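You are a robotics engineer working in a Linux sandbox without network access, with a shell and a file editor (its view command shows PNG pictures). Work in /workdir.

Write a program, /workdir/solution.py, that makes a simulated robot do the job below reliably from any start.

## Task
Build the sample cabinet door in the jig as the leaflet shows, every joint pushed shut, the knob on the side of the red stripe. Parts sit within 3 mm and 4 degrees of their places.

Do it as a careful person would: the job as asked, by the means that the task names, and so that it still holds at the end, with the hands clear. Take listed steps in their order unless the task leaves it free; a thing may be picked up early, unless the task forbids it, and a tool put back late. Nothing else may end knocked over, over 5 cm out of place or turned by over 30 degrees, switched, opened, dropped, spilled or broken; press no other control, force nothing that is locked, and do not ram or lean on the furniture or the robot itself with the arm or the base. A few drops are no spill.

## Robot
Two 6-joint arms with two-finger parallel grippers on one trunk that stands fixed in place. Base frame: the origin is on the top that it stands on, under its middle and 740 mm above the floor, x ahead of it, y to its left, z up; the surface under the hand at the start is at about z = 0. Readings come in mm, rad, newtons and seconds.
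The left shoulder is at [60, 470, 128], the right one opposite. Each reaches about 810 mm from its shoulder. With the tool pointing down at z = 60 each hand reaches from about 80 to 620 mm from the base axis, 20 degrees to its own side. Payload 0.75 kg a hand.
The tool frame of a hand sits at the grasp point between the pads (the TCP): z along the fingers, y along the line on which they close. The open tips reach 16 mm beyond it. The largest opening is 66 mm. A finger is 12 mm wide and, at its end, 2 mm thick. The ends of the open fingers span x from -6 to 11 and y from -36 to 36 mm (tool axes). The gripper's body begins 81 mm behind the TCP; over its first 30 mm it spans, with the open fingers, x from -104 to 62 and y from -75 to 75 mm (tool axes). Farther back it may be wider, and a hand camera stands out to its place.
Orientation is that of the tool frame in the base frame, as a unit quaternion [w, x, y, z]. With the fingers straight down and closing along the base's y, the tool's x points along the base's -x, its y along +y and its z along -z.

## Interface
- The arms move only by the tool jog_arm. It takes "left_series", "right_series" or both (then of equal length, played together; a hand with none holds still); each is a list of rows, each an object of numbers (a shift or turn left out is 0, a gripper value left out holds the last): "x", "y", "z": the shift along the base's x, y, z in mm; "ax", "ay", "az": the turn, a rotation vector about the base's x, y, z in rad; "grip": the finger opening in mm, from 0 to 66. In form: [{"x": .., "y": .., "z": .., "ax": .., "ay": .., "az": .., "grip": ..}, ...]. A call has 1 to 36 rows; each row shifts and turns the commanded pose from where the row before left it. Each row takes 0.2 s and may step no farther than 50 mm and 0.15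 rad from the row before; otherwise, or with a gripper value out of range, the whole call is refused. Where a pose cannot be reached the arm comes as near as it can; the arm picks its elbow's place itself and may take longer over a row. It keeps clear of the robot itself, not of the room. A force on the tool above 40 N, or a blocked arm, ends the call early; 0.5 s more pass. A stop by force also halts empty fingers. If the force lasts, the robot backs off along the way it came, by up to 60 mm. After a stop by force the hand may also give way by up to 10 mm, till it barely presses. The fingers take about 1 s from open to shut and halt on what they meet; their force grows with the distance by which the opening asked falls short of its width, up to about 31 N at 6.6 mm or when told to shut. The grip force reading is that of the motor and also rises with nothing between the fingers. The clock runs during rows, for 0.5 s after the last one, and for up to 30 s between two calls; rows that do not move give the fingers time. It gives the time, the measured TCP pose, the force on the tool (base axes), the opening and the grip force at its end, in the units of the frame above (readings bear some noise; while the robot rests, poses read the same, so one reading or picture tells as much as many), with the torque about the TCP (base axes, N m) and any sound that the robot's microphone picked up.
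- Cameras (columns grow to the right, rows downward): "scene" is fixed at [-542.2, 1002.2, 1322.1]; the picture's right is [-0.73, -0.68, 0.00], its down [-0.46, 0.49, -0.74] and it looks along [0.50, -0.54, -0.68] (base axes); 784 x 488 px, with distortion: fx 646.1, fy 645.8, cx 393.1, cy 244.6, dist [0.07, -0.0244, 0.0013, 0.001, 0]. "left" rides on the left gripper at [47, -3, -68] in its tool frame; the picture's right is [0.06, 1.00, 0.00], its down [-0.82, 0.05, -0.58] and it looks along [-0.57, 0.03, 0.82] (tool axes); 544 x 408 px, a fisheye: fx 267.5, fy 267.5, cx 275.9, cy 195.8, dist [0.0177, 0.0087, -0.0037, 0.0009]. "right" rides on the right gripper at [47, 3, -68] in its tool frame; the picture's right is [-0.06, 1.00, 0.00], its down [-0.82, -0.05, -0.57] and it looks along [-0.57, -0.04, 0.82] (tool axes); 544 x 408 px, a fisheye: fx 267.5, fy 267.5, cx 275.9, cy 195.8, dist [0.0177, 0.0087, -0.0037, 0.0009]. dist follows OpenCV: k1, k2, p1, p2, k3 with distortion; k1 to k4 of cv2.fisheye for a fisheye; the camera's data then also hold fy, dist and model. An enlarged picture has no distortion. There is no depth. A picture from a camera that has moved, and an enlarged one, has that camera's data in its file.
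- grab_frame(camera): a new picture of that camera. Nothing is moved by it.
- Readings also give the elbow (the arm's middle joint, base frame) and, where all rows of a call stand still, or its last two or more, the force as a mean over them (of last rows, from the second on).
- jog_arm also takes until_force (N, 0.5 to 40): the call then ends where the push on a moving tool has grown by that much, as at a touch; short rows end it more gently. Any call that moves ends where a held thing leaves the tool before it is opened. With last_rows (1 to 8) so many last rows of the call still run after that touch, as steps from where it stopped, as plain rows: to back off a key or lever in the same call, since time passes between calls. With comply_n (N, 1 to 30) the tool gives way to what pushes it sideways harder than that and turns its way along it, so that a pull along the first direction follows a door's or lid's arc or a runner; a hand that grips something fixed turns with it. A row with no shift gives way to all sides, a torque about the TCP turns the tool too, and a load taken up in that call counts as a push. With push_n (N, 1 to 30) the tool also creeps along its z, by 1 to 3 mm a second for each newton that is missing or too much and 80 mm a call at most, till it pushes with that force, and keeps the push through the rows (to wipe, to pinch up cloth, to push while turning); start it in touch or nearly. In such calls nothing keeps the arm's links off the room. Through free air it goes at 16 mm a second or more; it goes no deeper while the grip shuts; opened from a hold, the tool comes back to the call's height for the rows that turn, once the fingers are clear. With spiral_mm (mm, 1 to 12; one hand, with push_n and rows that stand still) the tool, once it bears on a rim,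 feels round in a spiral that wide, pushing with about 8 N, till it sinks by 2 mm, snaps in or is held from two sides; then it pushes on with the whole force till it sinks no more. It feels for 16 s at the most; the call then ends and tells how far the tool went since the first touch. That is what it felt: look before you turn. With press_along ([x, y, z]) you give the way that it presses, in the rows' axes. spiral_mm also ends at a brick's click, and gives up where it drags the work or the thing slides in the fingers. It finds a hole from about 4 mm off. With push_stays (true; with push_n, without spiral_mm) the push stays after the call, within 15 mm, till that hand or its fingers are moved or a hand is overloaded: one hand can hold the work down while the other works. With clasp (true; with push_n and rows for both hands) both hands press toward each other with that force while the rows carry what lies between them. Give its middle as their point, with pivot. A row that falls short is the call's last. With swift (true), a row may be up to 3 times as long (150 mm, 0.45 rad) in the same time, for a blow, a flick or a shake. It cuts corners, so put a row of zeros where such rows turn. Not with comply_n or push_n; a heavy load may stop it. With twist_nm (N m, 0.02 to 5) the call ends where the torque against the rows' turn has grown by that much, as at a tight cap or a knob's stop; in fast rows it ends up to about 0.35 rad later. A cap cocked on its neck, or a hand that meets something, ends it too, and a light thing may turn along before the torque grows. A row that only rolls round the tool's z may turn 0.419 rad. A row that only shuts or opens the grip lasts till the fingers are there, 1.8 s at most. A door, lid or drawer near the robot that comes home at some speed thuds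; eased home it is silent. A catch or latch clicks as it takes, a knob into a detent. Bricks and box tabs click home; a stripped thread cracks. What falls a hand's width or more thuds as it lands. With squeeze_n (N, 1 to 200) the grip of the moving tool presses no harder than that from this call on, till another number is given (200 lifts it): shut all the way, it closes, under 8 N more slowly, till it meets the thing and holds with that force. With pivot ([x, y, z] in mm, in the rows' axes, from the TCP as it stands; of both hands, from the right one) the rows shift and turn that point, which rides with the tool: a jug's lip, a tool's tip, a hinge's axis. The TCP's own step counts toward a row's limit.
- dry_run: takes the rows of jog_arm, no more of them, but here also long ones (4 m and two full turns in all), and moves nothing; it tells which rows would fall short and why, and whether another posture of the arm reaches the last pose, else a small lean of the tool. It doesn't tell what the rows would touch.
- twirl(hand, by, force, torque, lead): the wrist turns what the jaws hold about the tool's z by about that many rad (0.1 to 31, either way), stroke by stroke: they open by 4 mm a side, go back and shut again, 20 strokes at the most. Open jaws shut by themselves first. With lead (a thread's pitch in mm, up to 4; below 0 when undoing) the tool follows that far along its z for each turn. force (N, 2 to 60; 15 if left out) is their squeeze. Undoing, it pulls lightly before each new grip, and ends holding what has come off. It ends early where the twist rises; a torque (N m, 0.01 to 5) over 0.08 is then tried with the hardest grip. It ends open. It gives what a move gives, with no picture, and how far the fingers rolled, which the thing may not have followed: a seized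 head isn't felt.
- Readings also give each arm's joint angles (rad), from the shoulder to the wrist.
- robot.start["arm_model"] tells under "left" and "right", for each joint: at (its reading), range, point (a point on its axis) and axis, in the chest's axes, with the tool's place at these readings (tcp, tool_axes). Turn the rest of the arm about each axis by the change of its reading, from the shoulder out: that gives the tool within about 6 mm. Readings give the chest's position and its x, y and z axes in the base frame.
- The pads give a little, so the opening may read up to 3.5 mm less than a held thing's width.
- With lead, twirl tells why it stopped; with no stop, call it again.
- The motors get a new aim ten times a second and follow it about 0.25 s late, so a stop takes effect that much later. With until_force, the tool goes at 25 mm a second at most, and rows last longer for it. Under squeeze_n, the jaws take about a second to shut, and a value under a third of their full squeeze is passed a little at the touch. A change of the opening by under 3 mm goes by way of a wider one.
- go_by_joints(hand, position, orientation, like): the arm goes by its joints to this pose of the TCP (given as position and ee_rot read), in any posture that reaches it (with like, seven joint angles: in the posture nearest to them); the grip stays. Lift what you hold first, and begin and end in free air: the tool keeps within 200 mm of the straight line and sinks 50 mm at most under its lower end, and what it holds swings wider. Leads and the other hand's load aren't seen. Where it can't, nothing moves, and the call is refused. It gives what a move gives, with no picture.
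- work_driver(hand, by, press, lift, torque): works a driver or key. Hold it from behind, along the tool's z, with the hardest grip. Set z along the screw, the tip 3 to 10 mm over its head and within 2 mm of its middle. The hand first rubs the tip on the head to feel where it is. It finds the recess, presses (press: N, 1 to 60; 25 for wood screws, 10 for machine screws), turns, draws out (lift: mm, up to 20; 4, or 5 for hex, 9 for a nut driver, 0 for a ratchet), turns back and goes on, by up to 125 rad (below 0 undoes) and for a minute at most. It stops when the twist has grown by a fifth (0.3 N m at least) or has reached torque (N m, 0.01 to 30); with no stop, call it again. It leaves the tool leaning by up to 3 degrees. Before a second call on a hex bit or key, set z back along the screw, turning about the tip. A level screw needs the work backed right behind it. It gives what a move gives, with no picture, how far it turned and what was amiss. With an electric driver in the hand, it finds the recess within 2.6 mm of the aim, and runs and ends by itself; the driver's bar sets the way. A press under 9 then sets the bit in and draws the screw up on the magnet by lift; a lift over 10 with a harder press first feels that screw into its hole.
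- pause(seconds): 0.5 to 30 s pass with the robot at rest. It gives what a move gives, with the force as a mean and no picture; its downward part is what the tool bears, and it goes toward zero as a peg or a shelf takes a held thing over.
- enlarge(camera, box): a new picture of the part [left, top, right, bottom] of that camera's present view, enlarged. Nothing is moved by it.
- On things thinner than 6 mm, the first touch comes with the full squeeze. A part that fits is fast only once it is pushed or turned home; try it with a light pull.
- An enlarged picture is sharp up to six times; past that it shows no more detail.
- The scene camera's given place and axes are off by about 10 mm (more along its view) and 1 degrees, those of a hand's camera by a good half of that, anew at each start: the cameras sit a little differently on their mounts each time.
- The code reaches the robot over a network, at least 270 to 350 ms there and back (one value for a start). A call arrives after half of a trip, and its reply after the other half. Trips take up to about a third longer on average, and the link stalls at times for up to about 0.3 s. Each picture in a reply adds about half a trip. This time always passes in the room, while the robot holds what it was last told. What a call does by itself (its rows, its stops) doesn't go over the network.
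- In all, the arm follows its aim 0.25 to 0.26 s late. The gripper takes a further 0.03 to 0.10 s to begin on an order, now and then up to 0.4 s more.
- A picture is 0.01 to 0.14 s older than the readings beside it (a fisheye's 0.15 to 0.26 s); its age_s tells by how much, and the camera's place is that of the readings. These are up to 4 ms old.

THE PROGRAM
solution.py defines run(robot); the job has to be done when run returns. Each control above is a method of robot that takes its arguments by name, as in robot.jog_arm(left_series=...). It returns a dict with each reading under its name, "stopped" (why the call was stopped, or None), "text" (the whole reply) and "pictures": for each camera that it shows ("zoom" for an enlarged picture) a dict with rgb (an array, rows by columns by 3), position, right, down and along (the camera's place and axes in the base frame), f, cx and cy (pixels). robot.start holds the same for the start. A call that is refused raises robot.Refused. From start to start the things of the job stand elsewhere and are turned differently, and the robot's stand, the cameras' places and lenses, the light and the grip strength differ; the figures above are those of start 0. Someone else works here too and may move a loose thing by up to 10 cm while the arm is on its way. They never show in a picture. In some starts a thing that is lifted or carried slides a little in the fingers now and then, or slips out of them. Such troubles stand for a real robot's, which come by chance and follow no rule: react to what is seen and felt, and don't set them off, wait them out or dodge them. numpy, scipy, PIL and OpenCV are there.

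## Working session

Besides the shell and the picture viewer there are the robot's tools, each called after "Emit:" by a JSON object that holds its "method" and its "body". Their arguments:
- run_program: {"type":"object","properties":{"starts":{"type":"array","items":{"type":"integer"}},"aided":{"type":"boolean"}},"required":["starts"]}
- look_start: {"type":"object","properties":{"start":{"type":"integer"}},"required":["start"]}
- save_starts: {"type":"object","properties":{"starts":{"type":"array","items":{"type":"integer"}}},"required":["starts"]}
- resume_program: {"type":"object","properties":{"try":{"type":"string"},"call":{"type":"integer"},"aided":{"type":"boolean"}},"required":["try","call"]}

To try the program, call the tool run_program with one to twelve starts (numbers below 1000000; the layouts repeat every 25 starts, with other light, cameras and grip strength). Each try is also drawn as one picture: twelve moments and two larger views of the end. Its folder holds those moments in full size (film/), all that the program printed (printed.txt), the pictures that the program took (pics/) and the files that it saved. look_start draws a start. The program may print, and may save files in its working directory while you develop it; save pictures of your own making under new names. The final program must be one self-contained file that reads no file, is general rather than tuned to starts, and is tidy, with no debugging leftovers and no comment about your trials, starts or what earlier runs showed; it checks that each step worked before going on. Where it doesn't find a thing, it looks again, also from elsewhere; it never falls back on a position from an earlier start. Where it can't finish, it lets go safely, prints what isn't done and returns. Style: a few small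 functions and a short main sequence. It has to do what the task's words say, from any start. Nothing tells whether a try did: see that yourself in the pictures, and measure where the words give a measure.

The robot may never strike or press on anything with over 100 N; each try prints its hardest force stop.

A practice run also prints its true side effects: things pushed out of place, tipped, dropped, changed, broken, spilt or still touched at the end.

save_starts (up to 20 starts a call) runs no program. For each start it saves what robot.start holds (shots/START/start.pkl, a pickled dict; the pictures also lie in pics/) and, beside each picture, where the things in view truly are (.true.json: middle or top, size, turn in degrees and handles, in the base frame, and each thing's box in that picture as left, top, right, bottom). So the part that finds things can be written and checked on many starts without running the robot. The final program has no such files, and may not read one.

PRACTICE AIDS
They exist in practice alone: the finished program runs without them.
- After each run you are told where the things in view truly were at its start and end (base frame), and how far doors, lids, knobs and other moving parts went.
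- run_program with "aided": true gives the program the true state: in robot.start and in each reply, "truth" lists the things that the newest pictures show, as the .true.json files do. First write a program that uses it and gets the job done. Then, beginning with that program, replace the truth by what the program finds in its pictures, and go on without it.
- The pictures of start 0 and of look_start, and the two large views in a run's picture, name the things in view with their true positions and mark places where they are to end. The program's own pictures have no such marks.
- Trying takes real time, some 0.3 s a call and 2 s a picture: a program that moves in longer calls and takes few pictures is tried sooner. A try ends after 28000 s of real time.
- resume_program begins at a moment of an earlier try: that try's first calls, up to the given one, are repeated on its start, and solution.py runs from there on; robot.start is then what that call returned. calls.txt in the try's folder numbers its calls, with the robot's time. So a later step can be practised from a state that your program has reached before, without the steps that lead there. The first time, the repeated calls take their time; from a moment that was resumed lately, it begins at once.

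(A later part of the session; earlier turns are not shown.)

View /workdir/runs/023_start147/film.png

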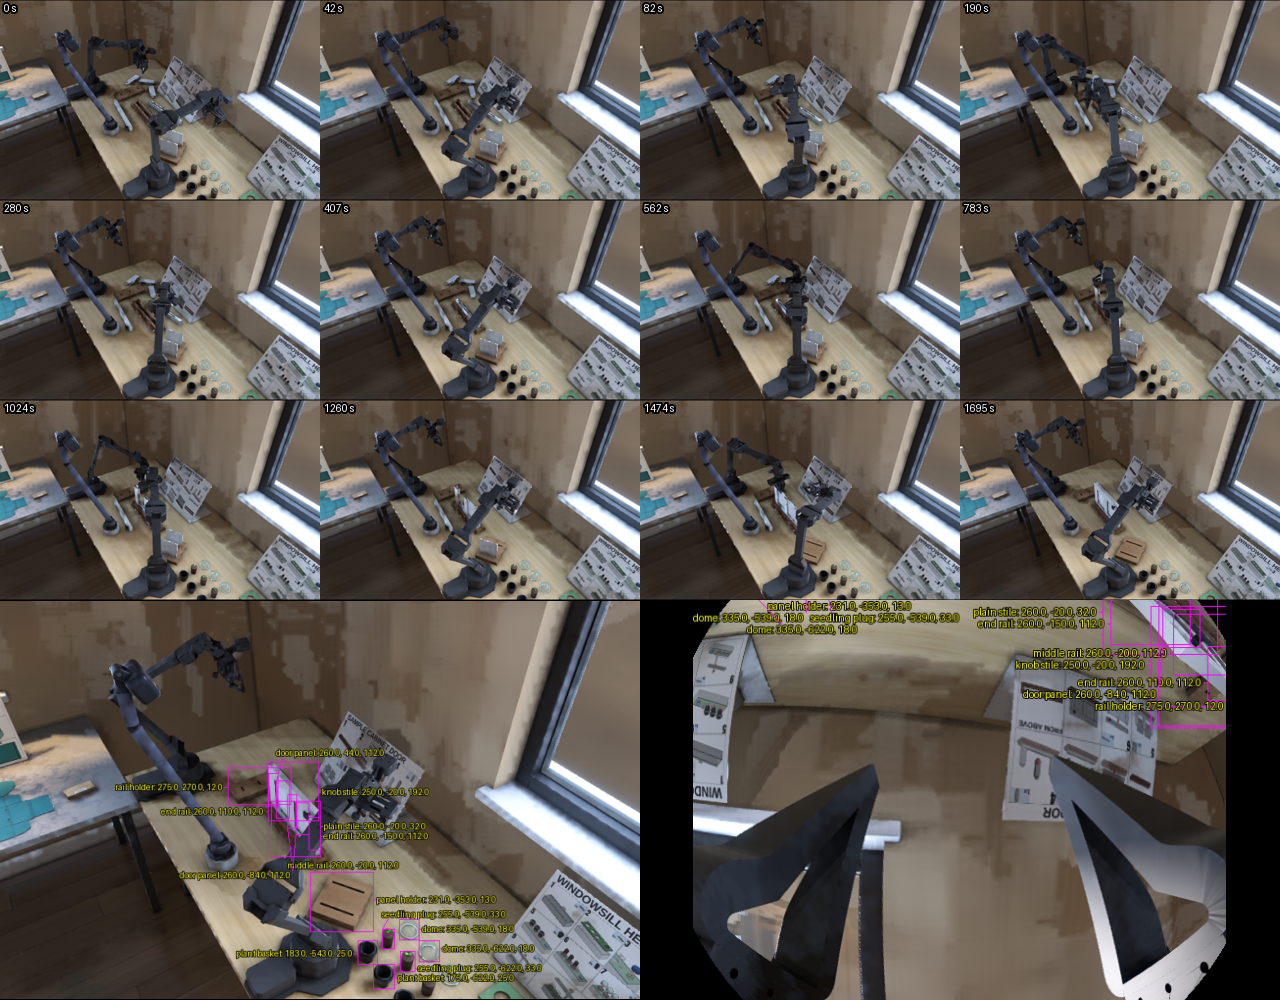

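```bash
cd /workdir && cat mk.sh && wc -l src/*.py && cat src/a_geom.py src/b_kin.py src/c_shapes.py src/d_arm.py
```

```text
#!/bin/bash
cd /workdir; cat "$@" > solution.py
   86 src/a_geom.py
   73 src/b_kin.py
  145 src/c_shapes.py
  161 src/d_arm.py
  195 src/e_view.py
  101 src/f_calib.py
  131 src/g_find.py
  158 src/h_cell.py
  180 src/i_survey.py
  142 src/j_plan.py
  279 src/k_skills.py
  218 src/l_main.py
 1869 total
"""Builds the sample cabinet door in its jig with two arms.

The hand cameras survey the table, which also calibrates the arms. Each part is then
picked up, passed between the hands where reach or grip demands it, lined up over its
joint by fitting its edges in both hand cameras, pushed home and checked.
Lengths are in mm, angles in rad, poses are 4 x 4 matrices in the base frame.
"""
import copy
import functools
import itertools
from collections import namedtuple

import cv2
import numpy as np
from numpy.linalg import inv, norm
from scipy.ndimage import gaussian_filter1d
from scipy.spatial import ConvexHull
from scipy.spatial.transform import Rotation

X, Y, Z = range(3)
PI = np.pi
UP = np.array([0.0, 0.0, 1.0])
RANDOM = np.random.default_rng(0)


class Failed(Exception):
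    """A step did not work."""


# ---------------------------------------------------------------- poses

def shift(x=0.0, y=0.0, z=0.0):
    """Pose, or array of poses, of a pure shift."""
    T = np.zeros(np.broadcast(x, y, z).shape + (4, 4)) + np.eye(4)
    T[..., X, 3], T[..., Y, 3], T[..., Z, 3] = x, y, z
    return T


def turn(axis, angle):
    """Pose, or array of poses, of a turn about a coordinate axis."""
    T = np.zeros(np.shape(angle) + (4, 4)) + np.eye(4)
    i, j = (axis + 1) % 3, (axis + 2) % 3
    T[..., i, i] = T[..., j, j] = np.cos(angle)
    T[..., j, i] = np.sin(angle)
    T[..., i, j] = -T[..., j, i]
    return T


def to_pose(vector):
    """Pose from a shift and a rotation vector."""
    T = shift(*vector[:3])
    T[:3, :3] = cv2.Rodrigues(np.array(vector[3:], float))[0]
    return T


def step_between(A, B):
    """Shift and rotation vector, in base axes, that lead from pose A to pose B."""
    return np.r_[B[:3, 3] - A[:3, 3], Rotation.from_matrix(B[:3, :3] @ A[:3, :3].T).as_rotvec()]


def stepped(T, step):
    """Pose T after a shift and a turn in base axes."""
    return shift(*(T[:3, 3] + step[:3])) @ to_pose(np.r_[0, 0, 0, step[3:]]) @ shift(*-T[:3, 3]) @ T


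def between(A, B, count):
    """So many evenly spaced poses after A, the last of them B."""
    step = step_between(A, B)
    return np.array([stepped(A, step * (k + 1) / count) for k in range(count)])


def carry(T, points):
    """Points given in a pose, or in each of an array of poses, seen from outside."""
    if T.ndim == 2:
        return np.asarray(points) @ T[:3, :3].T + T[:3, 3]
    return np.asarray(points) @ np.swapaxes(T[..., :3, :3], -1, -2) + T[..., None, :3, 3]


def grid(*axes):
    """One flat array for each axis, together holding all combinations."""
    return [a.ravel() for a in np.meshgrid(*axes, indexing="ij")]


def unit(v):
    return v / norm(v, axis=-1, keepdims=True)


# ---------------------------------------------------------------- arm geometry

SIDES = {"left": 1, "right": -1}
SHOULDER = np.array([60.0, 470.0, 128.0])
UPPER_ARM, ELBOW_OFFSET, FOREARM, WRIST_TO_TCP = 300.0, 59.55, 300.0, 199.7
JOINT_SIGNS = {"left": np.array([-1, 1, 1, -1, 1, -1]), "right": np.ones(6)}
JOINT_LOW = np.array([-2.6, -1.5, 0.55, -2.4, 0.25, -2.95])
JOINT_HIGH = np.array([2.6, 1.15, 2.7, 2.4, 2.1, 2.95])
JOINT_PLAY = np.array([2, 3, 3, 3, 3, 3]) / 1e3          # rad, of joints that bear no weight
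LEVER_PLAY = np.array([0, 37, 15, 0, 0, 0]) / 1e6        # rad more for each mm that the hand is held out
JOINT_SAG = np.array([0, 48, 16, 64, 32, 0]) / 1e6       # rad for each mm that the hand is held out
JOINT_GIVE = np.array([0, 2.6, 3.0, 0, 0, 0]) / 1e6     # rad per N mm, of the joints that bear a push


def shoulder(side):
    return SHOULDER * [1, SIDES[side], 1]


def arm_links(side, q):
    """Poses of upper arm, forearm and tool for joint angles q."""
    q = np.moveaxis(q, -1, 0)
    upper = shift(*shoulder(side)) @ turn(Z, q[0]) @ turn(Y, q[1])
    fore = upper @ shift(ELBOW_OFFSET, 0, UPPER_ARM) @ turn(Y, q[2])
    wrist = fore @ shift(z=FOREARM) @ turn(Z, q[3]) @ turn(Y, q[4]) @ turn(Z, q[5])
    return upper, fore, wrist @ shift(z=WRIST_TO_TCP)


def forward(side, q):
    return arm_links(side, q)[2]


def inverse(side, T):
    """Joint angles for tool poses, elbow up; out of reach the elbow angle is out of range."""
    w = T[..., :3, 3] - WRIST_TO_TCP * T[..., :3, Z] - shoulder(side)
    upper, lean = np.hypot(ELBOW_OFFSET, UPPER_ARM), np.arctan2(ELBOW_OFFSET, UPPER_ARM)
    cosine = ((w * w).sum(-1) - upper ** 2 - FOREARM ** 2) / (2 * upper * FOREARM)
    bend = np.arccos(np.clip(cosine, -1, 1))
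    waist = np.arctan2(w[..., Y], w[..., X])
    lift = (np.arctan2(np.hypot(w[..., X], w[..., Y]), w[..., Z]) - lean
            - np.arctan2(FOREARM * np.sin(bend), upper + FOREARM * np.cos(bend)))
    M = turn(Y, -lift - bend - lean) @ turn(Z, -waist) @ T
    return np.stack([waist, lift, bend + lean, np.arctan2(M[..., Y, Z], M[..., X, Z]),
                     np.arccos(np.clip(M[..., Z, Z], -1, 1)),
                     np.arctan2(M[..., Z, Y], -M[..., Z, X])], -1)


def joint_margin(q):
    """How far joint angles are inside the working range, which keeps the wrist off the waist's axis."""
    lift, bend = q[..., 1], q[..., 2]
    out = ELBOW_OFFSET * np.cos(lift) + UPPER_ARM * np.sin(lift) + FOREARM * np.sin(lift + bend)
    return np.minimum(np.minimum(q - JOINT_LOW, JOINT_HIGH - q).min(-1), out / 400 - 0.13)


def levers(side, q, back=WRIST_TO_TCP / 2):
    """The mm by which a point this far behind the TCP sinks for each rad of each joint."""
    heights = (forward(side, q[..., None, :] + 1e-4 * np.eye(7, 6, -1)) @ shift(z=-back))[..., Z, 3]
    return (heights[..., :1] - heights[..., 1:]) / 1e-4


def joint_play(side, q):
    """How far each joint's command has to lead it to overcome its friction."""
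    return JOINT_PLAY + LEVER_PLAY * abs(levers(side, q))


def read_joints(side, reply):
    """Joint angles of a reply, sharpened by its finer reading of the tool's position."""
    q = np.delete(reply[side + "_joint angles"], 2) * JOINT_SIGNS[side]
    place = forward(side, q)[:3, 3]
    J = (forward(side, q + 1e-4 * np.eye(6))[:, :3, 3] - place).T / 1e-4
    miss = np.array(reply[side + "_position"]) - place
    return q + J.T @ np.linalg.solve(J @ J.T + 200 ** 2 * np.eye(3), miss)



# ---------------------------------------------------------------- shapes

def box(x, y, z):
    """Corners of a box; a single number stands for a span about zero."""
    return np.transpose(grid(*[(-a, a) if np.isscalar(a) else a for a in (x, y, z)])).astype(float)


def prism(half_length, outline):
    """Corners of a bar along x with the given y-z outline."""
    return np.array([[x, y, z] for x in (-half_length, half_length) for y, z in outline], float)


def mirrored(solid, axis):
    return [solid, solid * (1 - 2 * np.eye(3)[axis])]


class Shape:
    """A union of convex solids: their face planes, and short pieces of all edges."""

    def __init__(self, *solids):
        hulls = [ConvexHull(corners) for corners in solids]
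        self.planes = np.array([np.resize(np.unique(h.equations.round(5) + 0.0, axis=0), (7, 4))
                                for h in hulls])
        self.solids, self.corners = solids, np.vstack(solids)
        self.edges = np.vstack([pieces for hull in hulls for pieces in self.creases(hull)])

    def balls(self):
        """Balls (x, y, z, radius) that fill the shape's bounds."""
        spots = grid(*[np.linspace(a + min(9, (b - a) / 2), b - min(9, (b - a) / 2), 1 + int((b - a) / 24))
                       for a, b in zip(self.corners.min(0), self.corners.max(0))])
        return np.column_stack(spots + [np.full(len(spots[0]), 12.0)])

    def creases(self, hull):
        """Middles and half spans of the pieces of one solid's edges that the union has too."""
        for i, k in np.ndindex(hull.neighbors.shape):
            j = hull.neighbors[i, k]
            m, n = hull.equations[[i, j], :3]
            if j > i and m @ n < 0.999:
                a, b = hull.points[np.delete(hull.simplices[i], k)]
                count = int(np.ceil(1.7 * norm(b - a) ** 0.5))
                middles = a + (np.arange(count)[:, None] + 0.5) / count * (b - a)
                u, v = unit(m + n) / 20, unit(m - n) / 20
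                buried = sum(distance(self.planes, middles + d) < 0 for d in (u, -u, v, -v))
                pieces = np.stack([middles, np.tile((b - a) / count / 2, (count, 1))], 1)
                yield pieces[(distance(self.planes, middles + u) > 0) == (buried < 2)]


def distance(planes, points):
    """Least distance of points from convex solids; negative inside."""
    heights = np.tensordot(planes[..., :3], points, (-1, -1)).T + planes[..., 3].T
    return heights.max(-2).min(-1).T


def hidden(planes, eye, points):
    """Whether a convex solid lies between the eye and each point."""
    start = (planes[..., :3] @ eye + planes[..., 3] + 0.03)[..., None]
    rate = planes[..., :3] @ (points - eye).T + 1e-9
    enter = np.where(rate < 0, -start / rate, 0).max(1)
    leave = np.where(rate > 0, -start / rate, 1).min(1)
    return (np.maximum(enter, 0) < np.minimum(leave, 1)).any(0)


class Body:
    """A thing with a shape and a pose."""

    def __init__(self, name, shape, pose):
        self.name, self.shape, self.pose = name, shape, pose

    @property
    def planes(self):
        return self.shape.planes @ inv(self.pose)

    @property
    def corners(self):
        return carry(self.pose, self.shape.corners)

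    def gap(self, others):
        """Roughly the least distance from these bodies; below -12 it reaches into one of them."""
        return gap_to_solids(carry_balls(self.pose, self.shape.balls), np.vstack([b.planes for b in others]))


# Parts are described as they stand in the door: x along the stiles, y through the door, z up.
GROOVE = 3.4
STILE_SOLIDS = [box(150, 9.5, (-20, 12)), *mirrored(box(150, (GROOVE, 9.5), (12, 20)), Y),
                *mirrored(box((142, 150), GROOVE, (12, 20)), X)]
STILE = Shape(box(150, 9.5, 20))
PLAIN_STILE = Shape(*STILE_SOLIDS)
KNOB = Shape(box((116, 124), (-20.5, -9.5), 4), box((109, 131), (-27.5, -20.5), 11))
KNOB_STILE = Shape(*[solid * [1, 1, -1] for solid in STILE_SOLIDS], *KNOB.solids)
RAIL = Shape(box(20, 9.5, 60), box(12, 3, 76))
RAIL_LIPS = mirrored(box((12, 20), (GROOVE, 9.5), 60), Y)
END_RAIL = Shape(box((-20, 12), 9.5, 60), box(12, 3, 76), *RAIL_LIPS)
MIDDLE_RAIL = Shape(box(12, 9.5, 60), box(12, 3, 76), *RAIL_LIPS, *[lip * [-1, 1, 1] for lip in RAIL_LIPS])
PANEL = Shape(box(52, 3, 66.5))
JIG = Shape(box(168, 40, (0, 12)), *mirrored(box((150.5, 168), 9.8, (12, 28)), X),
            *mirrored(prism(168, [(9.8, 12), (26, 12), (26, 32), (12, 32), (9.8, 28)]), Y))
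RAIL_HOLDER = Shape(box(110, 45, (0, 23)))
PANEL_HOLDER, SLOTS = Shape(box(68, 80, (0, 25))), (-45, 45)
FULL_HOLDER = Shape(*PANEL_HOLDER.solids, *[box(52, 3, (25, 138)) + [0, y, 0] for y in SLOTS])
LEAFLET = Shape(prism(210, [(-99, 0), (54, 265), (97, 0)]))
FINGER_SOLIDS = [np.vstack([box((-0.5, 9.7), (0, 1.2), [15.65]), box((-14.1, 16.9), (3.8, 18.7), [-22])]),
                 np.vstack([box((-14.1, 16.9), (3.8, 18.7), [-22]), box((-28, 29), (7.6, 60), [-60])])]
FINGERS = [Shape(*[solid * [1, sign, 1] for solid in FINGER_SOLIDS]) for sign in (1, -1)]
ROOM = Body("room", Shape(box(2000, 2000, (-100, 0)), *[box(x, 2000, 2000) for x in ((-400, -240), (720, 900))]),
            np.eye(4))
UNSEEN = Shape(box((130, 720), (-2000, 0), (0, 140)), box((-100, 130), (-2000, 0), (0, 60)),
               carry(turn(Z, -PI / 2), prism(1000, [(450, 0), (600, 290), (720, 290), (720, 0)])) - [0, 1000, 0])

# Balls (x, y, z, radius) that fill the robot.
FINGER_BALLS = np.array([
    [1.6, 1.2, 13.5, 2.2], [7.6, 1.2, 13.5, 2.2], [0, 3.4, 6, 3.8], [7.8, 3.4, 6, 3.8], [-1.5, 6.4, -4, 5.6],
    [7.8, 6.4, -4, 5.6], [-4, 10.5, -17, 8], [8, 10.5, -17, 8], [-7, 18, -35, 14], [6, 18, -35, 14],
    [0, 27, -60, 22]])
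HAND_BALLS = np.array([[0, y, -98, 26] for y in (-55, -20, 20, 55)] + [
    [50, 0, -79, 21], [40, 0, -110, 26], [-72, 0, -108, 34], [0, 0, -135, 42], [0, 0, -170, 42]])
FOREARM_BALLS = np.array([[0, 0, z, 42] for z in (0, 60, 120, 180, 240, 300)])
UPPER_ARM_BALLS = np.array([[0, 0, z, 48] for z in (150, 225, 300)])
STAND_BALLS = np.array([[0, 0, 20, 48], [0, 0, 60, 45], [-110, 0, 700, 60]]
                       + [[max(0.36 * (110 - z), -148), 0, z, 28] for z in range(100, 700, 30)]
                       + [[60, y, z, 72] for y in (-470, 470) for z in (30, 110, 190)])
KEEP_OUT = np.vstack([STAND_BALLS + [0, 0, 0, 6],      # where the robot will not take a hand
                      [[x, y, z, radius] for y in (-470, 470) for x, z, radius in ((60, 25, 124), (10, 60, 96))]])


def carry_balls(T, balls):
    middles = carry(T, balls[:, :3])
    return np.concatenate([middles, np.broadcast_to(balls[:, 3:], middles.shape[:-1] + (1,))], -1)


def hand_balls(opening):
    finger = FINGER_BALLS + [0, opening / 2, 0, 0]
    return np.vstack([finger, finger * [1, -1, 1, 1], HAND_BALLS])


def gap_to_solids(balls, planes):
    return (distance(planes, balls[..., :3]) - balls[..., 3]).min(-1)


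def gap_to_balls(balls, others):
    a, b = balls[..., :3], others[..., :3]
    squares = (a * a).sum(-1)[..., None] + (b * b).sum(-1)[..., None, :] - 2 * a @ np.swapaxes(b, -1, -2)
    return (np.sqrt(abs(squares)) - balls[..., 3:] - others[..., None, :, 3]).min((-1, -2))


# ---------------------------------------------------------------- one arm

OPEN = 66
CONTACT = np.array([4.6, 0, 9])     # middle of the pads' touch, in the tool's frame
STRIDE, HELD_BACK = 4, 8            # of a glide, and the lag at which it counts as stuck
ROW_KEYS = ("x", "y", "z", "ax", "ay", "az")
ROW_LIMIT = np.array([49.0, 0.148])


def picture_pose(picture):
    T = shift(*picture["position"])
    T[:3, :3] = Rotation.from_matrix(np.transpose([picture[k] for k in ("right", "down", "along")])).as_matrix()
    return T


def row_steps(poses):
    """The steps along a chain of poses, and their sizes as shares of the longest row."""
    steps = np.array([step_between(a, b) for a, b in zip(poses, poses[1:])])
    return steps, (norm(steps.reshape(-1, 2, 3), axis=2) / ROW_LIMIT).max(1)


class Arm:
    """One arm: its readings, its calibration and what it holds."""

    def __init__(self, robot, side):
        self.robot, self.side, self.other = robot, side, None
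        self.error = np.zeros(15)       # joint offsets, shift of the base, offset of the fingers
        self.load = self.grasp = None   # the part held, and the tool's pose in that part
        self.width = OPEN               # of that part between the fingers
        self.read(robot.start)
        self.aim = self.q               # joint angles to which the command leads a joint without friction
        self.lens = robot.start["pictures"][side]
        self.mount = inv(forward(side, self.q)) @ picture_pose(self.lens)
        self.eye = self.mount           # the camera's true pose, seen from the fingers

    def read(self, reply):
        self.q, self.opening = read_joints(self.side, reply), reply[self.side + "_opening"]
        if self.load:
            self.load.pose = self.tool() @ inv(self.grasp)

    def tool(self, q=None):
        """True pose of the fingers' frame at joint readings q."""
        q = self.q if q is None else q
        return shift(*self.error[6:9]) @ forward(self.side, q + self.error[:6]) @ to_pose(self.error[9:])

    def solve(self, T):
        """Joint readings at which the fingers' frame truly has pose T."""
        T = shift(*-self.error[6:9]) @ T @ inv(to_pose(self.error[9:]))
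        return inverse(self.side, T) - self.error[:6]

    def fingers(self):
        return [Body("finger", shape, self.tool() @ shift(y=sign * self.opening / 2))
                for sign, shape in zip((1, -1), FINGERS)]

    def links(self, q):
        upper, fore, _ = arm_links(self.side, q)
        return np.concatenate([carry_balls(upper, UPPER_ARM_BALLS), carry_balls(fore, FOREARM_BALLS)], -2)

    def balls(self, q=None, opening=None):
        """Balls that fill the arm and its hand."""
        q, hand = self.q if q is None else q, hand_balls(self.opening if opening is None else opening)
        return np.concatenate([self.links(q), carry_balls(self.tool(q), hand)], -2)

    def load_balls(self, q):
        return carry_balls(self.tool(q) @ inv(self.grasp), self.load.shape.balls)

    def hold(self, part):
        """From now on the part rides with the tool, as it stands now."""
        self.load, self.grasp = part, inv(part.pose) @ self.tool()

    def jog(self, rows):
        reply = self.robot.jog_arm(**{self.side + "_series": rows})
        trouble = reply["stopped"] or next((key for key in reply if "out of reach" in key), None)
        for arm in (self.other, self):
            arm.read(reply)
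            if arm.load and arm.opening < 2.5:
                arm.load, trouble = None, "the %s slipped out of the fingers" % arm.load.name
        if trouble:
            self.aim = self.q
            raise Failed(trouble)

    def grip(self, opening):
        self.jog([{"grip": float(min(opening, OPEN))}, {}])

    def drive(self, aims):
        """Aim at these joint angles, one a row, allowing for the sag under the hand's weight."""
        aims, rows = np.array([self.aim, *aims]), []
        for step, size in zip(*row_steps(forward(self.side, aims - JOINT_SAG * levers(self.side, aims)))):
            rows += [step / (1 + int(size))] * (1 + int(size))
        for some in np.array_split(rows, 1 + len(rows) // 36):
            self.jog([dict(zip(ROW_KEYS, map(float, row))) for row in some])
        self.aim = aims[-1]

    def leading(self, start, path):
        """The commands that take the joints from `start` through a path, ahead of it by their play."""
        aims, lead = [], self.aim - start
        for last, q in zip([start, *path], path):
            play = joint_play(self.side, q)
            lead = np.clip(lead + 30 * (q - last), -play, play)
            aims.append(q + lead)
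        return aims

    def follow(self, path):
        """Run through joint angles in free air, and come to rest with no strain on the joints."""
        aims = self.leading(self.q, path)
        self.drive([*aims, aims[-1], path[-1]])
        self.aim = self.q

    def sweep(self, waypoints):
        """Go through joint angles on straight legs that begin and end gently."""
        path = []
        for a, b in zip([self.q] + waypoints, waypoints):
            size = 8 * row_steps(forward(self.side, np.linspace(a, b, 9)))[1].max()
            t = np.linspace(0, 1, 3 + int(size / 0.68))[1:, None]
            path += list(a + (b - a) * t * t * (3 - 2 * t))
        self.follow(path)

    def slide(self, T, row=12.0):
        """Take the tool to pose T in a straight line, `row` mm a row."""
        step = step_between(self.tool(), T)
        path = self.solve(between(self.tool(), T, 1 + int(max(norm(step[:3]), 300 * norm(step[3:])) / row)))
        if joint_margin(path).min() < -0.1:
            raise Failed("the %s hand cannot reach that far" % self.side)
        self.follow(path)

    def reach(self, T):
        """Slide to pose T in free air, and correct what the soft joints fall short of it."""
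        for _ in range(4):
            if norm(step_between(self.tool(), T) * [1, 1, 0.5, 100, 100, 100]) < 1.6:
                break
            self.slide(T)
        note("      reach", _, (step_between(self.tool(), T) * [1, 1, 1, 57, 57, 57]).round(1))

    def glide(self, T, way, spot=CONTACT, blind=0):
        """Go along `way` to pose T in short strides, till there or stuck. Returns the distance left.

        A spot of the tool's frame is steered along a straight line, except over the last `blind` mm.
        """
        end, steer, q = carry(T, spot), np.zeros(3), self.q
        distance_left = (end - carry(self.tool(), spot)) @ way
        for ahead in np.linspace(distance_left, 0, 2 + int(max(distance_left, 0) / STRIDE))[1:]:
            last, q = q, self.solve(shift(*steer - ahead * way) @ T)
            self.drive(self.leading(last, np.linspace(last, q, 4)[1:]))
            miss = end - ahead * way - carry(self.tool(), spot)
            distance_left = miss @ way + ahead
            if miss @ way > HELD_BACK or (miss + steer) @ way > 1.5 * HELD_BACK:
                break
            steer += 0.5 * miss * (ahead > blind)
        return distance_left

    def press(self, newtons):
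        """Bear down with about this force without drifting aside."""
        arms = levers(self.side, self.q, 0) * (JOINT_GIVE > 0)
        lead = np.sign(arms) * joint_play(self.side, self.q) + newtons * arms * JOINT_GIVE
        self.drive([*np.linspace(self.aim, self.q + lead, 5)[1:], self.q + lead])

    def ease(self):
        """Take all strain off the arm where it stands."""
        self.drive(np.linspace(self.aim, self.q, 3)[1:])
```

```bash
cd /workdir && cat src/e_view.py src/f_calib.py src/g_find.py
```

```text
# ---------------------------------------------------------------- pictures

UNBLOCKED = 5000.0


class View:
    """An enlarged picture of a hand camera, and how far each pixel sees before the robot is in the way."""

    def __init__(self, arm, picture):
        self.arm, self.rgb = arm, picture["rgb"]
        self.f, self.middle = picture["f"], np.array([picture["cx"], picture["cy"]])
        self.q = inverse(arm.side, picture_pose(picture) @ inv(arm.mount))
        self.locate()
        height, width = self.rgb.shape[:2]
        balls = np.vstack([arm.links(arm.q)[:-2], arm.other.balls(), STAND_BALLS])
        middles, radii = carry(inv(self.pose), balls[:, :3]), balls[:, 3]
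        along = self.rays(np.mgrid[2:width:4, 2:height:4].T) @ middles.T
        inside = along ** 2 + radii ** 2 - (middles ** 2).sum(1)
        depth = np.where((inside > 0) & (along > 0), along - np.sqrt(abs(inside)), UNBLOCKED).min(-1)
        depth = cv2.resize(np.float32(depth), (width, height), interpolation=cv2.INTER_NEAREST)
        self.depth = self.past_fingers = np.pad(depth[4:-4, 4:-4], 4)
        self.depth = self.behind(arm.fingers() + arm.other.fingers(), 0.015)

    def locate(self):
        self.pose = self.arm.tool(self.q) @ self.arm.eye

    def rays(self, pixels):
        return unit(np.insert((pixels - self.middle) / self.f, Z, 1, axis=-1))

    def behind(self, bodies, rim):
        """How far each pixel sees with these bodies, and a rim of so many rad around them, in the way too."""
        depth = self.depth
        for body in bodies:
            for solid in body.shape.solids:
                corners = carry(inv(self.pose) @ body.pose, solid)
                pixels = self.middle + self.f * corners[:, :2] / np.maximum(corners[:, 2:], 5)
                if corners[:, Z].max() > 5:
                    outline, mask = cv2.convexHull(pixels.astype(np.int32)), np.zeros(depth.shape, np.uint8)
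                    cv2.fillConvexPoly(mask, outline, 1)
                    cv2.polylines(mask, [outline], True, 1, 1 + int(2 * rim * self.f))
                    depth = np.where(mask, np.minimum(depth, np.float32(corners[:, Z].min())), depth)
        return depth

    def project(self, points):
        local = carry(inv(self.pose), points)
        return self.middle + self.f * local[..., :2] / np.maximum(local[..., 2:], 1e-3)

    def shows(self, points, depth=None):
        depth = self.depth if depth is None else depth
        return sample(depth, self.project(points), cv2.INTER_NEAREST) > norm(points - self.pose[:3, 3], axis=-1)


def sample(image, pixels, blend=cv2.INTER_LINEAR):
    """Image values at an array of pixel positions; zero outside."""
    flat = np.clip(pixels, -9, 9999).reshape(-1, 2).astype(np.float32)
    square = np.resize(flat, (len(flat) // 512 + 1, 512, 2))
    values = cv2.remap(image, square, None, blend).reshape((-1,) + image.shape[2:])
    return values[:len(flat)].reshape(pixels.shape[:-1] + image.shape[2:])


# ---------------------------------------------------------------- fitting shapes to edges

STEPS = np.arange(-18, 19)
STAGES = ((1, 40), (0.3, 40), (0.1, 1), (0, 1))     # share of the slack that is searched, and beginnings


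class Marks:
    """The pieces of a body's edges that a view shows, and the steps in colour across them."""

    def __init__(self, view, body, solids):
        self.view, self.body = view, body
        middles, halves = np.moveaxis(body.shape.edges, 1, 0)
        ends = carry(body.pose, np.array([middles - 0.8 * halves, middles + 0.8 * halves]))
        keep = np.flatnonzero(view.shows(ends).all(0))
        for end in ends:
            keep = keep[~hidden(solids, view.pose[:3, 3], end[keep])]
        a, b = view.project(ends[:, keep])
        self.points, self.pixels, self.spans = ends.mean(0)[keep], (a + b) / 2, (b - a) / 2
        self.normals = unit(self.spans[:, ::-1] * [1, -1] + 1e-9)
        self.weights, self.directions = np.minimum(norm(b - a, axis=1) / 8, 1), unit(halves[keep])

    def rates(self, pivot):
        """Pixels by which each mark moves across its edge as the body moves in the pivot's axes."""
        moved = self.view.project(self.points[:, None] + pivot[:3, :3].T / 100) - self.pixels[:, None]
        rates = (moved * self.normals[:, None]).sum(-1) * 100
        return np.hstack([rates, np.cross(carry(inv(pivot), self.points), rates)])

    def profiles(self, stride):
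        """Strength and place of the colour steps across each mark, in strides."""
        across = self.pixels[:, None] + stride * STEPS[:, None] * self.normals[:, None]
        spots = across[:, :, None] + np.linspace(-1, 1, 7)[:, None] * self.spans[:, None, None]
        colours = np.sqrt(sample(self.view.rgb, spots).mean(2) / 255)
        slope = norm(gaussian_filter1d(colours, 0.8, axis=1, order=1), axis=2)
        before, after = np.roll(slope, 1, 1), np.roll(slope, -1, 1)
        away = norm(self.points - self.view.pose[:3, 3], axis=1, keepdims=True)
        seen = sample(self.view.depth, across, cv2.INTER_NEAREST) > away
        peak = (slope > before) & (slope >= after) & (abs(STEPS) < 17) & seen
        place = STEPS + peak * 0.5 * (after - before) / np.maximum(2 * slope - before - after, 1e-9)
        return peak * np.clip((slope - 0.003) / 0.035, 0, 1) ** 1.3, place


class Slack:
    """Views and bodies that may move together, by about so many mm and rad in a pivot's axes."""

    def __init__(self, members, pivot, mm, rad):
        self.members, self.pivot = members, pivot
        self.sigma = np.r_[np.broadcast_to(mm, 3), np.broadcast_to(rad, 3)]

    def rates(self, marks):
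        sign = (marks.body in self.members) - (marks.view in self.members)
        return marks.rates(self.pivot) * self.sigma * sign if sign else np.zeros((len(marks.points), 6))

    def give(self, move):
        motion = self.pivot @ to_pose(move * self.sigma) @ inv(self.pivot)
        for member in self.members:
            member.pose = motion @ member.pose


def align(rates, weights, strength, place, done, tries):
    """The motion, in sigmas, that best lays marks on colour steps, from a number of random beginnings."""
    count, size = rates.shape
    moves = RANDOM.normal(0, 1, (tries, size)) * np.linspace(0, 1.3, tries)[:, None]
    for blur in (3.0, 2.0, 1.3, 0.9)[0 if tries > 1 else 1:]:
        near, moment = (gaussian_filter1d(a, blur, axis=1) * blur * 2.5 for a in (strength, strength * place))
        for _ in range(3):
            shifts = moves @ rates.T
            at = np.arange(count), np.clip(np.rint(shifts).astype(int) - STEPS[0], 0, len(STEPS) - 1)
            support = near[at] / (near[at] + 0.25)
            trust = support * weights / (2 * blur ** 2)
            pull = (trust * (moment[at] / (near[at] + 1e-9) - shifts)) @ rates - done - moves
            stiffness = np.array([rates.T * row @ rates for row in trust]) + np.eye(size)
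            moves += np.linalg.solve(stiffness, pull[..., None])[..., 0]
    best = np.argmax(support @ weights - ((done + moves) ** 2).sum(1))
    return moves[best], support[best]


def converge(pairs, slacks, bodies, stages=STAGES, stray=0.0):
    """Coarse to fine, move the slacks till the edges match. Returns the marks and a score."""
    def give(move):
        for slack, part in zip(slacks, np.split(move, np.cumsum([len(s.sigma) for s in slacks]))):
            slack.give(part)
        return move

    done = give(np.concatenate([RANDOM.normal(0, stray, len(s.sigma)) * (s.sigma > 0) for s in slacks]))
    for share, tries in stages:
        found = [Marks(view, body, np.vstack([b.planes for b in {body, *bodies}])) for view, body in pairs]
        found = [marks for marks in found if len(marks.points) > 3]
        if not found:
            return [], -np.inf
        columns = []
        for marks in found:
            rates = np.hstack([slack.rates(marks) for slack in slacks])
            stride = np.clip(share * np.percentile(norm(rates, axis=1), 80) / 7, 1, 5)
            columns.append((rates / stride, marks.weights, *marks.profiles(stride)))
        move, support = align(*map(np.concatenate, zip(*columns)), done, tries)
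        done = done + give(move)
    for marks, part in zip(found, np.split(support, np.cumsum([len(m.points) for m in found]))):
        marks.support = part
    return found, evidence(found) - done @ done


def fit(pairs, slacks, bodies=(), attempts=2):
    """Move the slacks so that in each (view, body) pair the body's edges lie on the picture's.

    `bodies` may hide edges. Returns the marks, each with the support that it found.
    """
    members = list({member for slack in slacks for member in slack.members})
    before, results = [member.pose for member in members], []
    for attempt in range(attempts):
        found, score = converge(pairs, slacks, bodies, stray=min(attempt, 0.8))
        results.append((found, score, [member.pose for member in members]))
        for member, pose in zip(members, before):
            member.pose = pose
    found, _, poses = max(results, key=lambda result: result[1])
    for member, pose in zip(members, poses):
        member.pose = pose
    return found


def agreement(found):
    """Share of the marks that lie on an edge of their picture."""
    return sum(m.support @ m.weights for m in found) / (sum(m.weights.sum() for m in found) + 3)


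def pinned(found):
    """The least such share among the marks that would show a slide along one of their body's axes."""
    crosswise = [(m.support, m.weights[:, None] * (1 - m.directions ** 2)) for m in found]
    return np.min((sum(s @ w for s, w in crosswise) + 3) / (sum(w.sum(0) for _, w in crosswise) + 5))


def evidence(found):
    """How many more marks lie on an edge of their picture than would by chance."""
    return sum((m.support - 0.3) @ m.weights for m in found)


# ---------------------------------------------------------------- calibration

ARM_SIGMA = np.r_[0.03, 0.03, 0.03, 0.05, 0.05, 0.08, 5, 5, 3, 1, 1, 1, 0.005, 0.005, 0.005]


def features(view):
    """Rays to the distinctive spots of a picture, and their descriptions."""
    grey = np.sqrt(view.rgb.mean(2))
    grey = np.uint8(np.clip(grey / np.percentile(grey, 99), 0, 1) * 255)
    sift = cv2.SIFT_create(1200, contrastThreshold=0.01)
    spots, looks = sift.detectAndCompute(grey, cv2.erode(np.uint8(view.depth == UNBLOCKED), np.ones((9, 9))))
    return view.rays(np.array([spot.pt for spot in spots])), np.sqrt(looks / looks.sum(1, keepdims=True))


def matches(views):
    """For each spot that two views share: the numbers of the views, and its ray in each."""
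    numbers, rays = [], []
    for (i, (a, looks_a)), (j, (b, looks_b)) in itertools.combinations(enumerate(map(features, views)), 2):
        unlike = 1 - looks_a @ looks_b.T
        best, (least, second) = unlike.argmin(1), np.partition(unlike, 1)[:, :2].T
        for k in np.flatnonzero((least < 0.64 * second) & (unlike.argmin(0)[best] == np.arange(len(a)))):
            numbers.append((i, j))
            rays.append((a[k], b[best[k]]))
    return np.transpose(numbers), np.swapaxes(rays, 0, 1)


def calibrate(arms, views):
    """Find the arms' errors at which matched rays meet. Returns the points where they do."""
    numbers, rays = matches(views)

    def crossings(x):
        for arm, part in zip(arms, x.reshape(2, -1)):
            arm.error = part * ARM_SIGMA
        for view in views:
            view.locate()
        poses = np.array([view.pose for view in views])[numbers]
        (a, b), (here, there) = np.einsum("...ij,...j->...i", poses[..., :3, :3], rays), poses[..., :3, 3]
        off_a, off_b, normal = np.cross(there - here, a), np.cross(there - here, b), np.cross(a, b)
        depth = (off_b * normal).sum(1) / (normal * normal).sum(1)
        return (off_a * b).sum(1) / norm(np.hstack([off_a, off_b]), axis=1), here + a * depth[:, None]

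    x = np.zeros(2 * len(ARM_SIGMA))
    for scale in np.geomspace(0.06, 0.002, 20):
        miss = crossings(x)[0]
        J = np.transpose([crossings(x + d)[0] - miss for d in np.eye(len(x)) / 1000]) * 1000
        trust = 1 / (3 * scale ** 2 * (1 + (miss / scale) ** 2) ** 2)
        x = x - np.linalg.solve(J.T * trust @ J + np.eye(len(x)), J.T * trust @ miss + x)
    miss, points = crossings(x)
    return points[abs(miss) < 0.002]


class ArmSlack:
    """The errors of an arm, which move all of its views."""

    def __init__(self, arm, views):
        self.arm, self.sigma = arm, ARM_SIGMA / 2
        self.members = [view for view in views if view.arm is arm]
        poses, steps = [view.pose for view in self.members], []
        for move in np.eye(len(self.sigma)) / 1000:
            self.give(move)
            steps.append([step_between(pose, view.pose) * 1000 for pose, view in zip(poses, self.members)])
            self.give(-move)
        self.steps = dict(zip(self.members, np.moveaxis(steps, 0, -1)))

    def rates(self, marks):
        steps = self.steps.get(marks.view, np.zeros((6, len(self.sigma))))
        return -marks.rates(shift(*marks.view.pose[:3, 3])) @ steps

    def give(self, move):
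        self.arm.error = self.arm.error + move * self.sigma
        for view in self.members:
            view.locate()


def top_side(body):
    """The direction of the body's axis that points most nearly up."""
    axis = abs(body.pose[Z, :3]).argmax()
    return body.pose[:3, axis] * np.sign(body.pose[Z, axis])


def lay_flat(body):
    body.pose = stepped(body.pose, np.r_[0, 0, 0, np.cross(top_side(body), UP)])
    body.pose = shift(z=-body.corners[:, Z].min()) @ body.pose


def polish(arms, views, bodies):
    """Refine the arms' errors on the edges of known bodies, of which those on the table lie flat."""
    slacks = [ArmSlack(arm, views) for arm in arms]
    sunk = np.median([body.corners[:, Z].min() for body in bodies])
    for slack in slacks:
        slack.give(-sunk * np.eye(len(slack.sigma))[6 + Z] / slack.sigma)
    for body in bodies:
        body.pose = shift(z=-sunk) @ body.pose
        flat = top_side(body)[Z] > 0.998 and abs(body.corners[:, Z].min()) < 7
        if flat:
            lay_flat(body)
        free = np.array([1, 1, not flat]), np.array([not flat, not flat, 1])
        slacks.append(Slack([body], shift(*body.pose[:3, 3]), 4 * free[0], 0.015 * free[1]))
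    converge(list(itertools.product(views, bodies)), slacks, bodies, [(share, 1) for share in (2, 2, 1, 1, 0, 0, 0)])


# ---------------------------------------------------------------- finding things by colour

CELL = 4.0
PLAN_X, PLAN_Y = np.arange(-60, 700, CELL), np.arange(-560, 760, CELL)
WHITE, BROWN = 0, 1


def plan_points(height):
    return np.stack(np.meshgrid(PLAN_X, PLAN_Y, [height], indexing="ij"), -1)[:, :, 0]


def colours(view, pixels):
    """How white and how brown these pixels are, measured against the table top."""
    table = plan_points(0)[20:-35:3, 10:-10:3]
    table = sample(view.rgb, view.project(table[view.shows(table)]))
    table = np.median(np.log(table + 3.0), 0)
    red, green, blue = np.moveaxis(np.log(sample(view.rgb, pixels) + 3.0) - table, -1, 0)
    white = np.clip((blue - red) / 0.35, -0.3, 1) * np.clip((blue + 0.5) / 0.4, 0, 1)
    brown = np.clip((red - green + 0.3 * np.minimum(blue - red, 0)) / 0.14, -0.2, 1)
    return white, brown


def plan(views, known, colour, height):
    """A map of one colour on a level plane, from all views, leaving out the known bodies."""
    points, total, count = plan_points(height), 0, 0.3
    for view in views:
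        weight = view.shows(points, view.behind(known, 0.005)) * unit(view.pose[:3, 3] - points)[..., Z] ** 2
        total, count = total + weight * colours(view, view.project(points))[colour], count + weight
    return np.float32(total / count)


def rectangles(colour_map, length, width, near, radius, rim=12):
    """Yields (contrast, pose) of the places, best first, where the map shows a rectangle of that size."""
    reach = int((np.hypot(length, width) / 2 + 2 * rim) / CELL)
    u, v = np.mgrid[-reach:reach + 1, -reach:reach + 1] * CELL
    yaws, scores = np.arange(0, PI, PI / 36), []
    for yaw in yaws:
        along = abs(u * np.cos(yaw) + v * np.sin(yaw)) - length / 2
        across = abs(v * np.cos(yaw) - u * np.sin(yaw)) - width / 2
        inside, ends, sides = (np.clip(0.5 - np.maximum(a, b) / CELL, 0, 1) for a, b in (
            (along, across), (abs(along - rim) - rim / 2, across), (along, abs(across - rim) - rim / 2)))
        kernel = inside / inside.sum() - 0.3 * ends / ends.sum() - 0.5 * sides / sides.sum()
        scores.append(cv2.filter2D(colour_map, -1, kernel, borderType=cv2.BORDER_CONSTANT))
    best, turns = np.max(scores, 0), np.argmax(scores, 0)
    spots = plan_points(0)[..., :2]
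    best[norm(spots - near, axis=2) > radius] = -1
    while True:
        i, j = np.unravel_index(best.argmax(), best.shape)
        yield best[i, j], shift(PLAN_X[i], PLAN_Y[j]) @ turn(Z, yaws[turns[i, j]])
        best[norm(spots - spots[i, j], axis=2) < 25] = -1


# How each shape may lie: its pose on the table, and length, width and height of its top.
Rest = namedtuple("Rest", "pose length width heights")
RESTS = {
    STILE: [Rest(shift(z=9.5) @ turn(X, PI / 2), 300, 40, [19]), Rest(shift(z=20), 300, 19, [40])],
    RAIL: [Rest(shift(z=9.5) @ turn(X, PI / 2) @ turn(Y, PI / 2), 120, 40, [19]),
           Rest(shift(z=20) @ turn(Y, PI / 2), 120, 19, [40])],
    PANEL: [Rest(shift(z=3) @ turn(X, PI / 2), 104, 133, [6]), Rest(shift(z=71.5), 104, 8, [32, 132])],
    JIG: [Rest(np.eye(4), 336, 70, [20])],
    RAIL_HOLDER: [Rest(np.eye(4), 220, 90, [23])],
    FULL_HOLDER: [Rest(shift(y=y), 104, 8, [32, 132]) for y in SLOTS]}
FIXTURES = {JIG: BROWN, RAIL_HOLDER: BROWN, FULL_HOLDER: WHITE}
KINDS = {STILE: STILE, PLAIN_STILE: STILE, KNOB_STILE: STILE,
         RAIL: RAIL, END_RAIL: RAIL, MIDDLE_RAIL: RAIL, PANEL: PANEL}
LEANS = [shift(z=4 + 70 * abs(tilt)) @ turn(Y, tilt) for tilt in (-0.33, -0.15, 0, 0.15, 0.33)] + [
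    shift(z=6) @ turn(X, tilt) for tilt in (-0.35, 0.35)] + [shift(z=24)]


def refit(body, views, known, mm, rad, attempts=1):
    """Fit one body to the views. Returns how well it agrees with them."""
    slack = Slack([body], shift(*body.pose[:3, 3]), mm, rad)
    return agreement(fit([(view, body) for view in views], [slack], known, attempts))


def find(shape, views, known, near, radius):
    """The body of this shape that the views show best beside the known ones, and how well it fits."""
    def places(rest, lift=0):
        colour = FIXTURES.get(shape, WHITE)
        colour_map = np.mean([plan(views, solid, colour, height + lift) for height in rest.heights], 0)
        return rectangles(colour_map, rest.length, rest.width, near, radius)

    def tried(pose, contrast, mm, rad):
        body = Body("thing", shape, pose)
        share = refit(body, views, known, mm, rad, 3 if shape in FIXTURES else 1) * (body.gap(solid) > -12)
        return contrast * share ** 3, share, body

    solid = [body for body in known if body.shape not in (RAIL_HOLDER, PANEL_HOLDER)]
    results = [tried(place @ rest.pose, contrast, [5, 5, 1], [0.01, 0.01, 0.05]) for rest in RESTS[shape]
               for contrast, place in itertools.islice(places(rest), 3)]
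    for lift, rest in itertools.product((8, 24), RESTS[shape]):
        if shape in FIXTURES or max(results, key=lambda result: result[0])[1] > 0.62:
            break
        contrast, place = next(places(rest, lift))
        middle = shift(*rest.pose[:3, 3])
        results += [tried(place @ middle @ lean @ inv(middle) @ rest.pose, 0.9 * contrast, 6, 0.1) for lean in LEANS]
    return max(results, key=lambda result: result[0])[:0:-1]


def redness(jig, side, views, known):
    """How red the reddest line along one wall of the jig is, in the views that show it."""
    points = carry(jig.pose, [[[x, 26 * side, z] for x in np.linspace(-120, 120, 24)] for z in (20, 24, 28)])
    normal, solids = side * jig.pose[:3, Y], np.vstack([body.planes for body in known])
    reds, weights = [0], [0.01]
    for view in views:
        eye = view.pose[:3, 3]
        way = eye - points.mean((0, 1))
        clear = ~hidden(solids, eye, points.reshape(-1, 3) + normal).reshape(points.shape[:2])
        seen = (clear & view.shows(points)).all(0)
        if seen.any() and unit(way) @ normal > 0.2:
            reds.append(max(np.log(sample(view.rgb, view.project(points[:, seen])) + 3.0).mean(1) @ [1, -1, 0]))
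            weights.append(seen.mean() * min(view.f * (way @ normal) / (way @ way), 2) ** 2)
    return np.average(reds, weights=weights)


def find_leaflet(points, views):
    """The slanted board on which most of the matched points lie."""
    points, best = points[(abs(points - [500, 0, 140]) < [250, 600, 125]).all(1)], []
    for yaw in -PI / 2 + np.arange(-0.5, 0.5, 0.01):
        along, deep, high = carry(turn(Z, -yaw), points).T
        foot = deep - high * 153 / 265
        near = abs(foot[::10, None] - foot) < 4
        on = near[near.sum(1).argmax()]
        if on.sum() > len(best):
            best = along[on]
            pose = turn(Z, yaw) @ shift(np.percentile(best, [1, 99]).mean(), np.median(foot[on]) + 99)
    leaflet = Body("leaflet", LEAFLET, pose)
    refit(leaflet, views, [], [2, 20, 0], [0, 0, 0.01], 3)
    return leaflet
```

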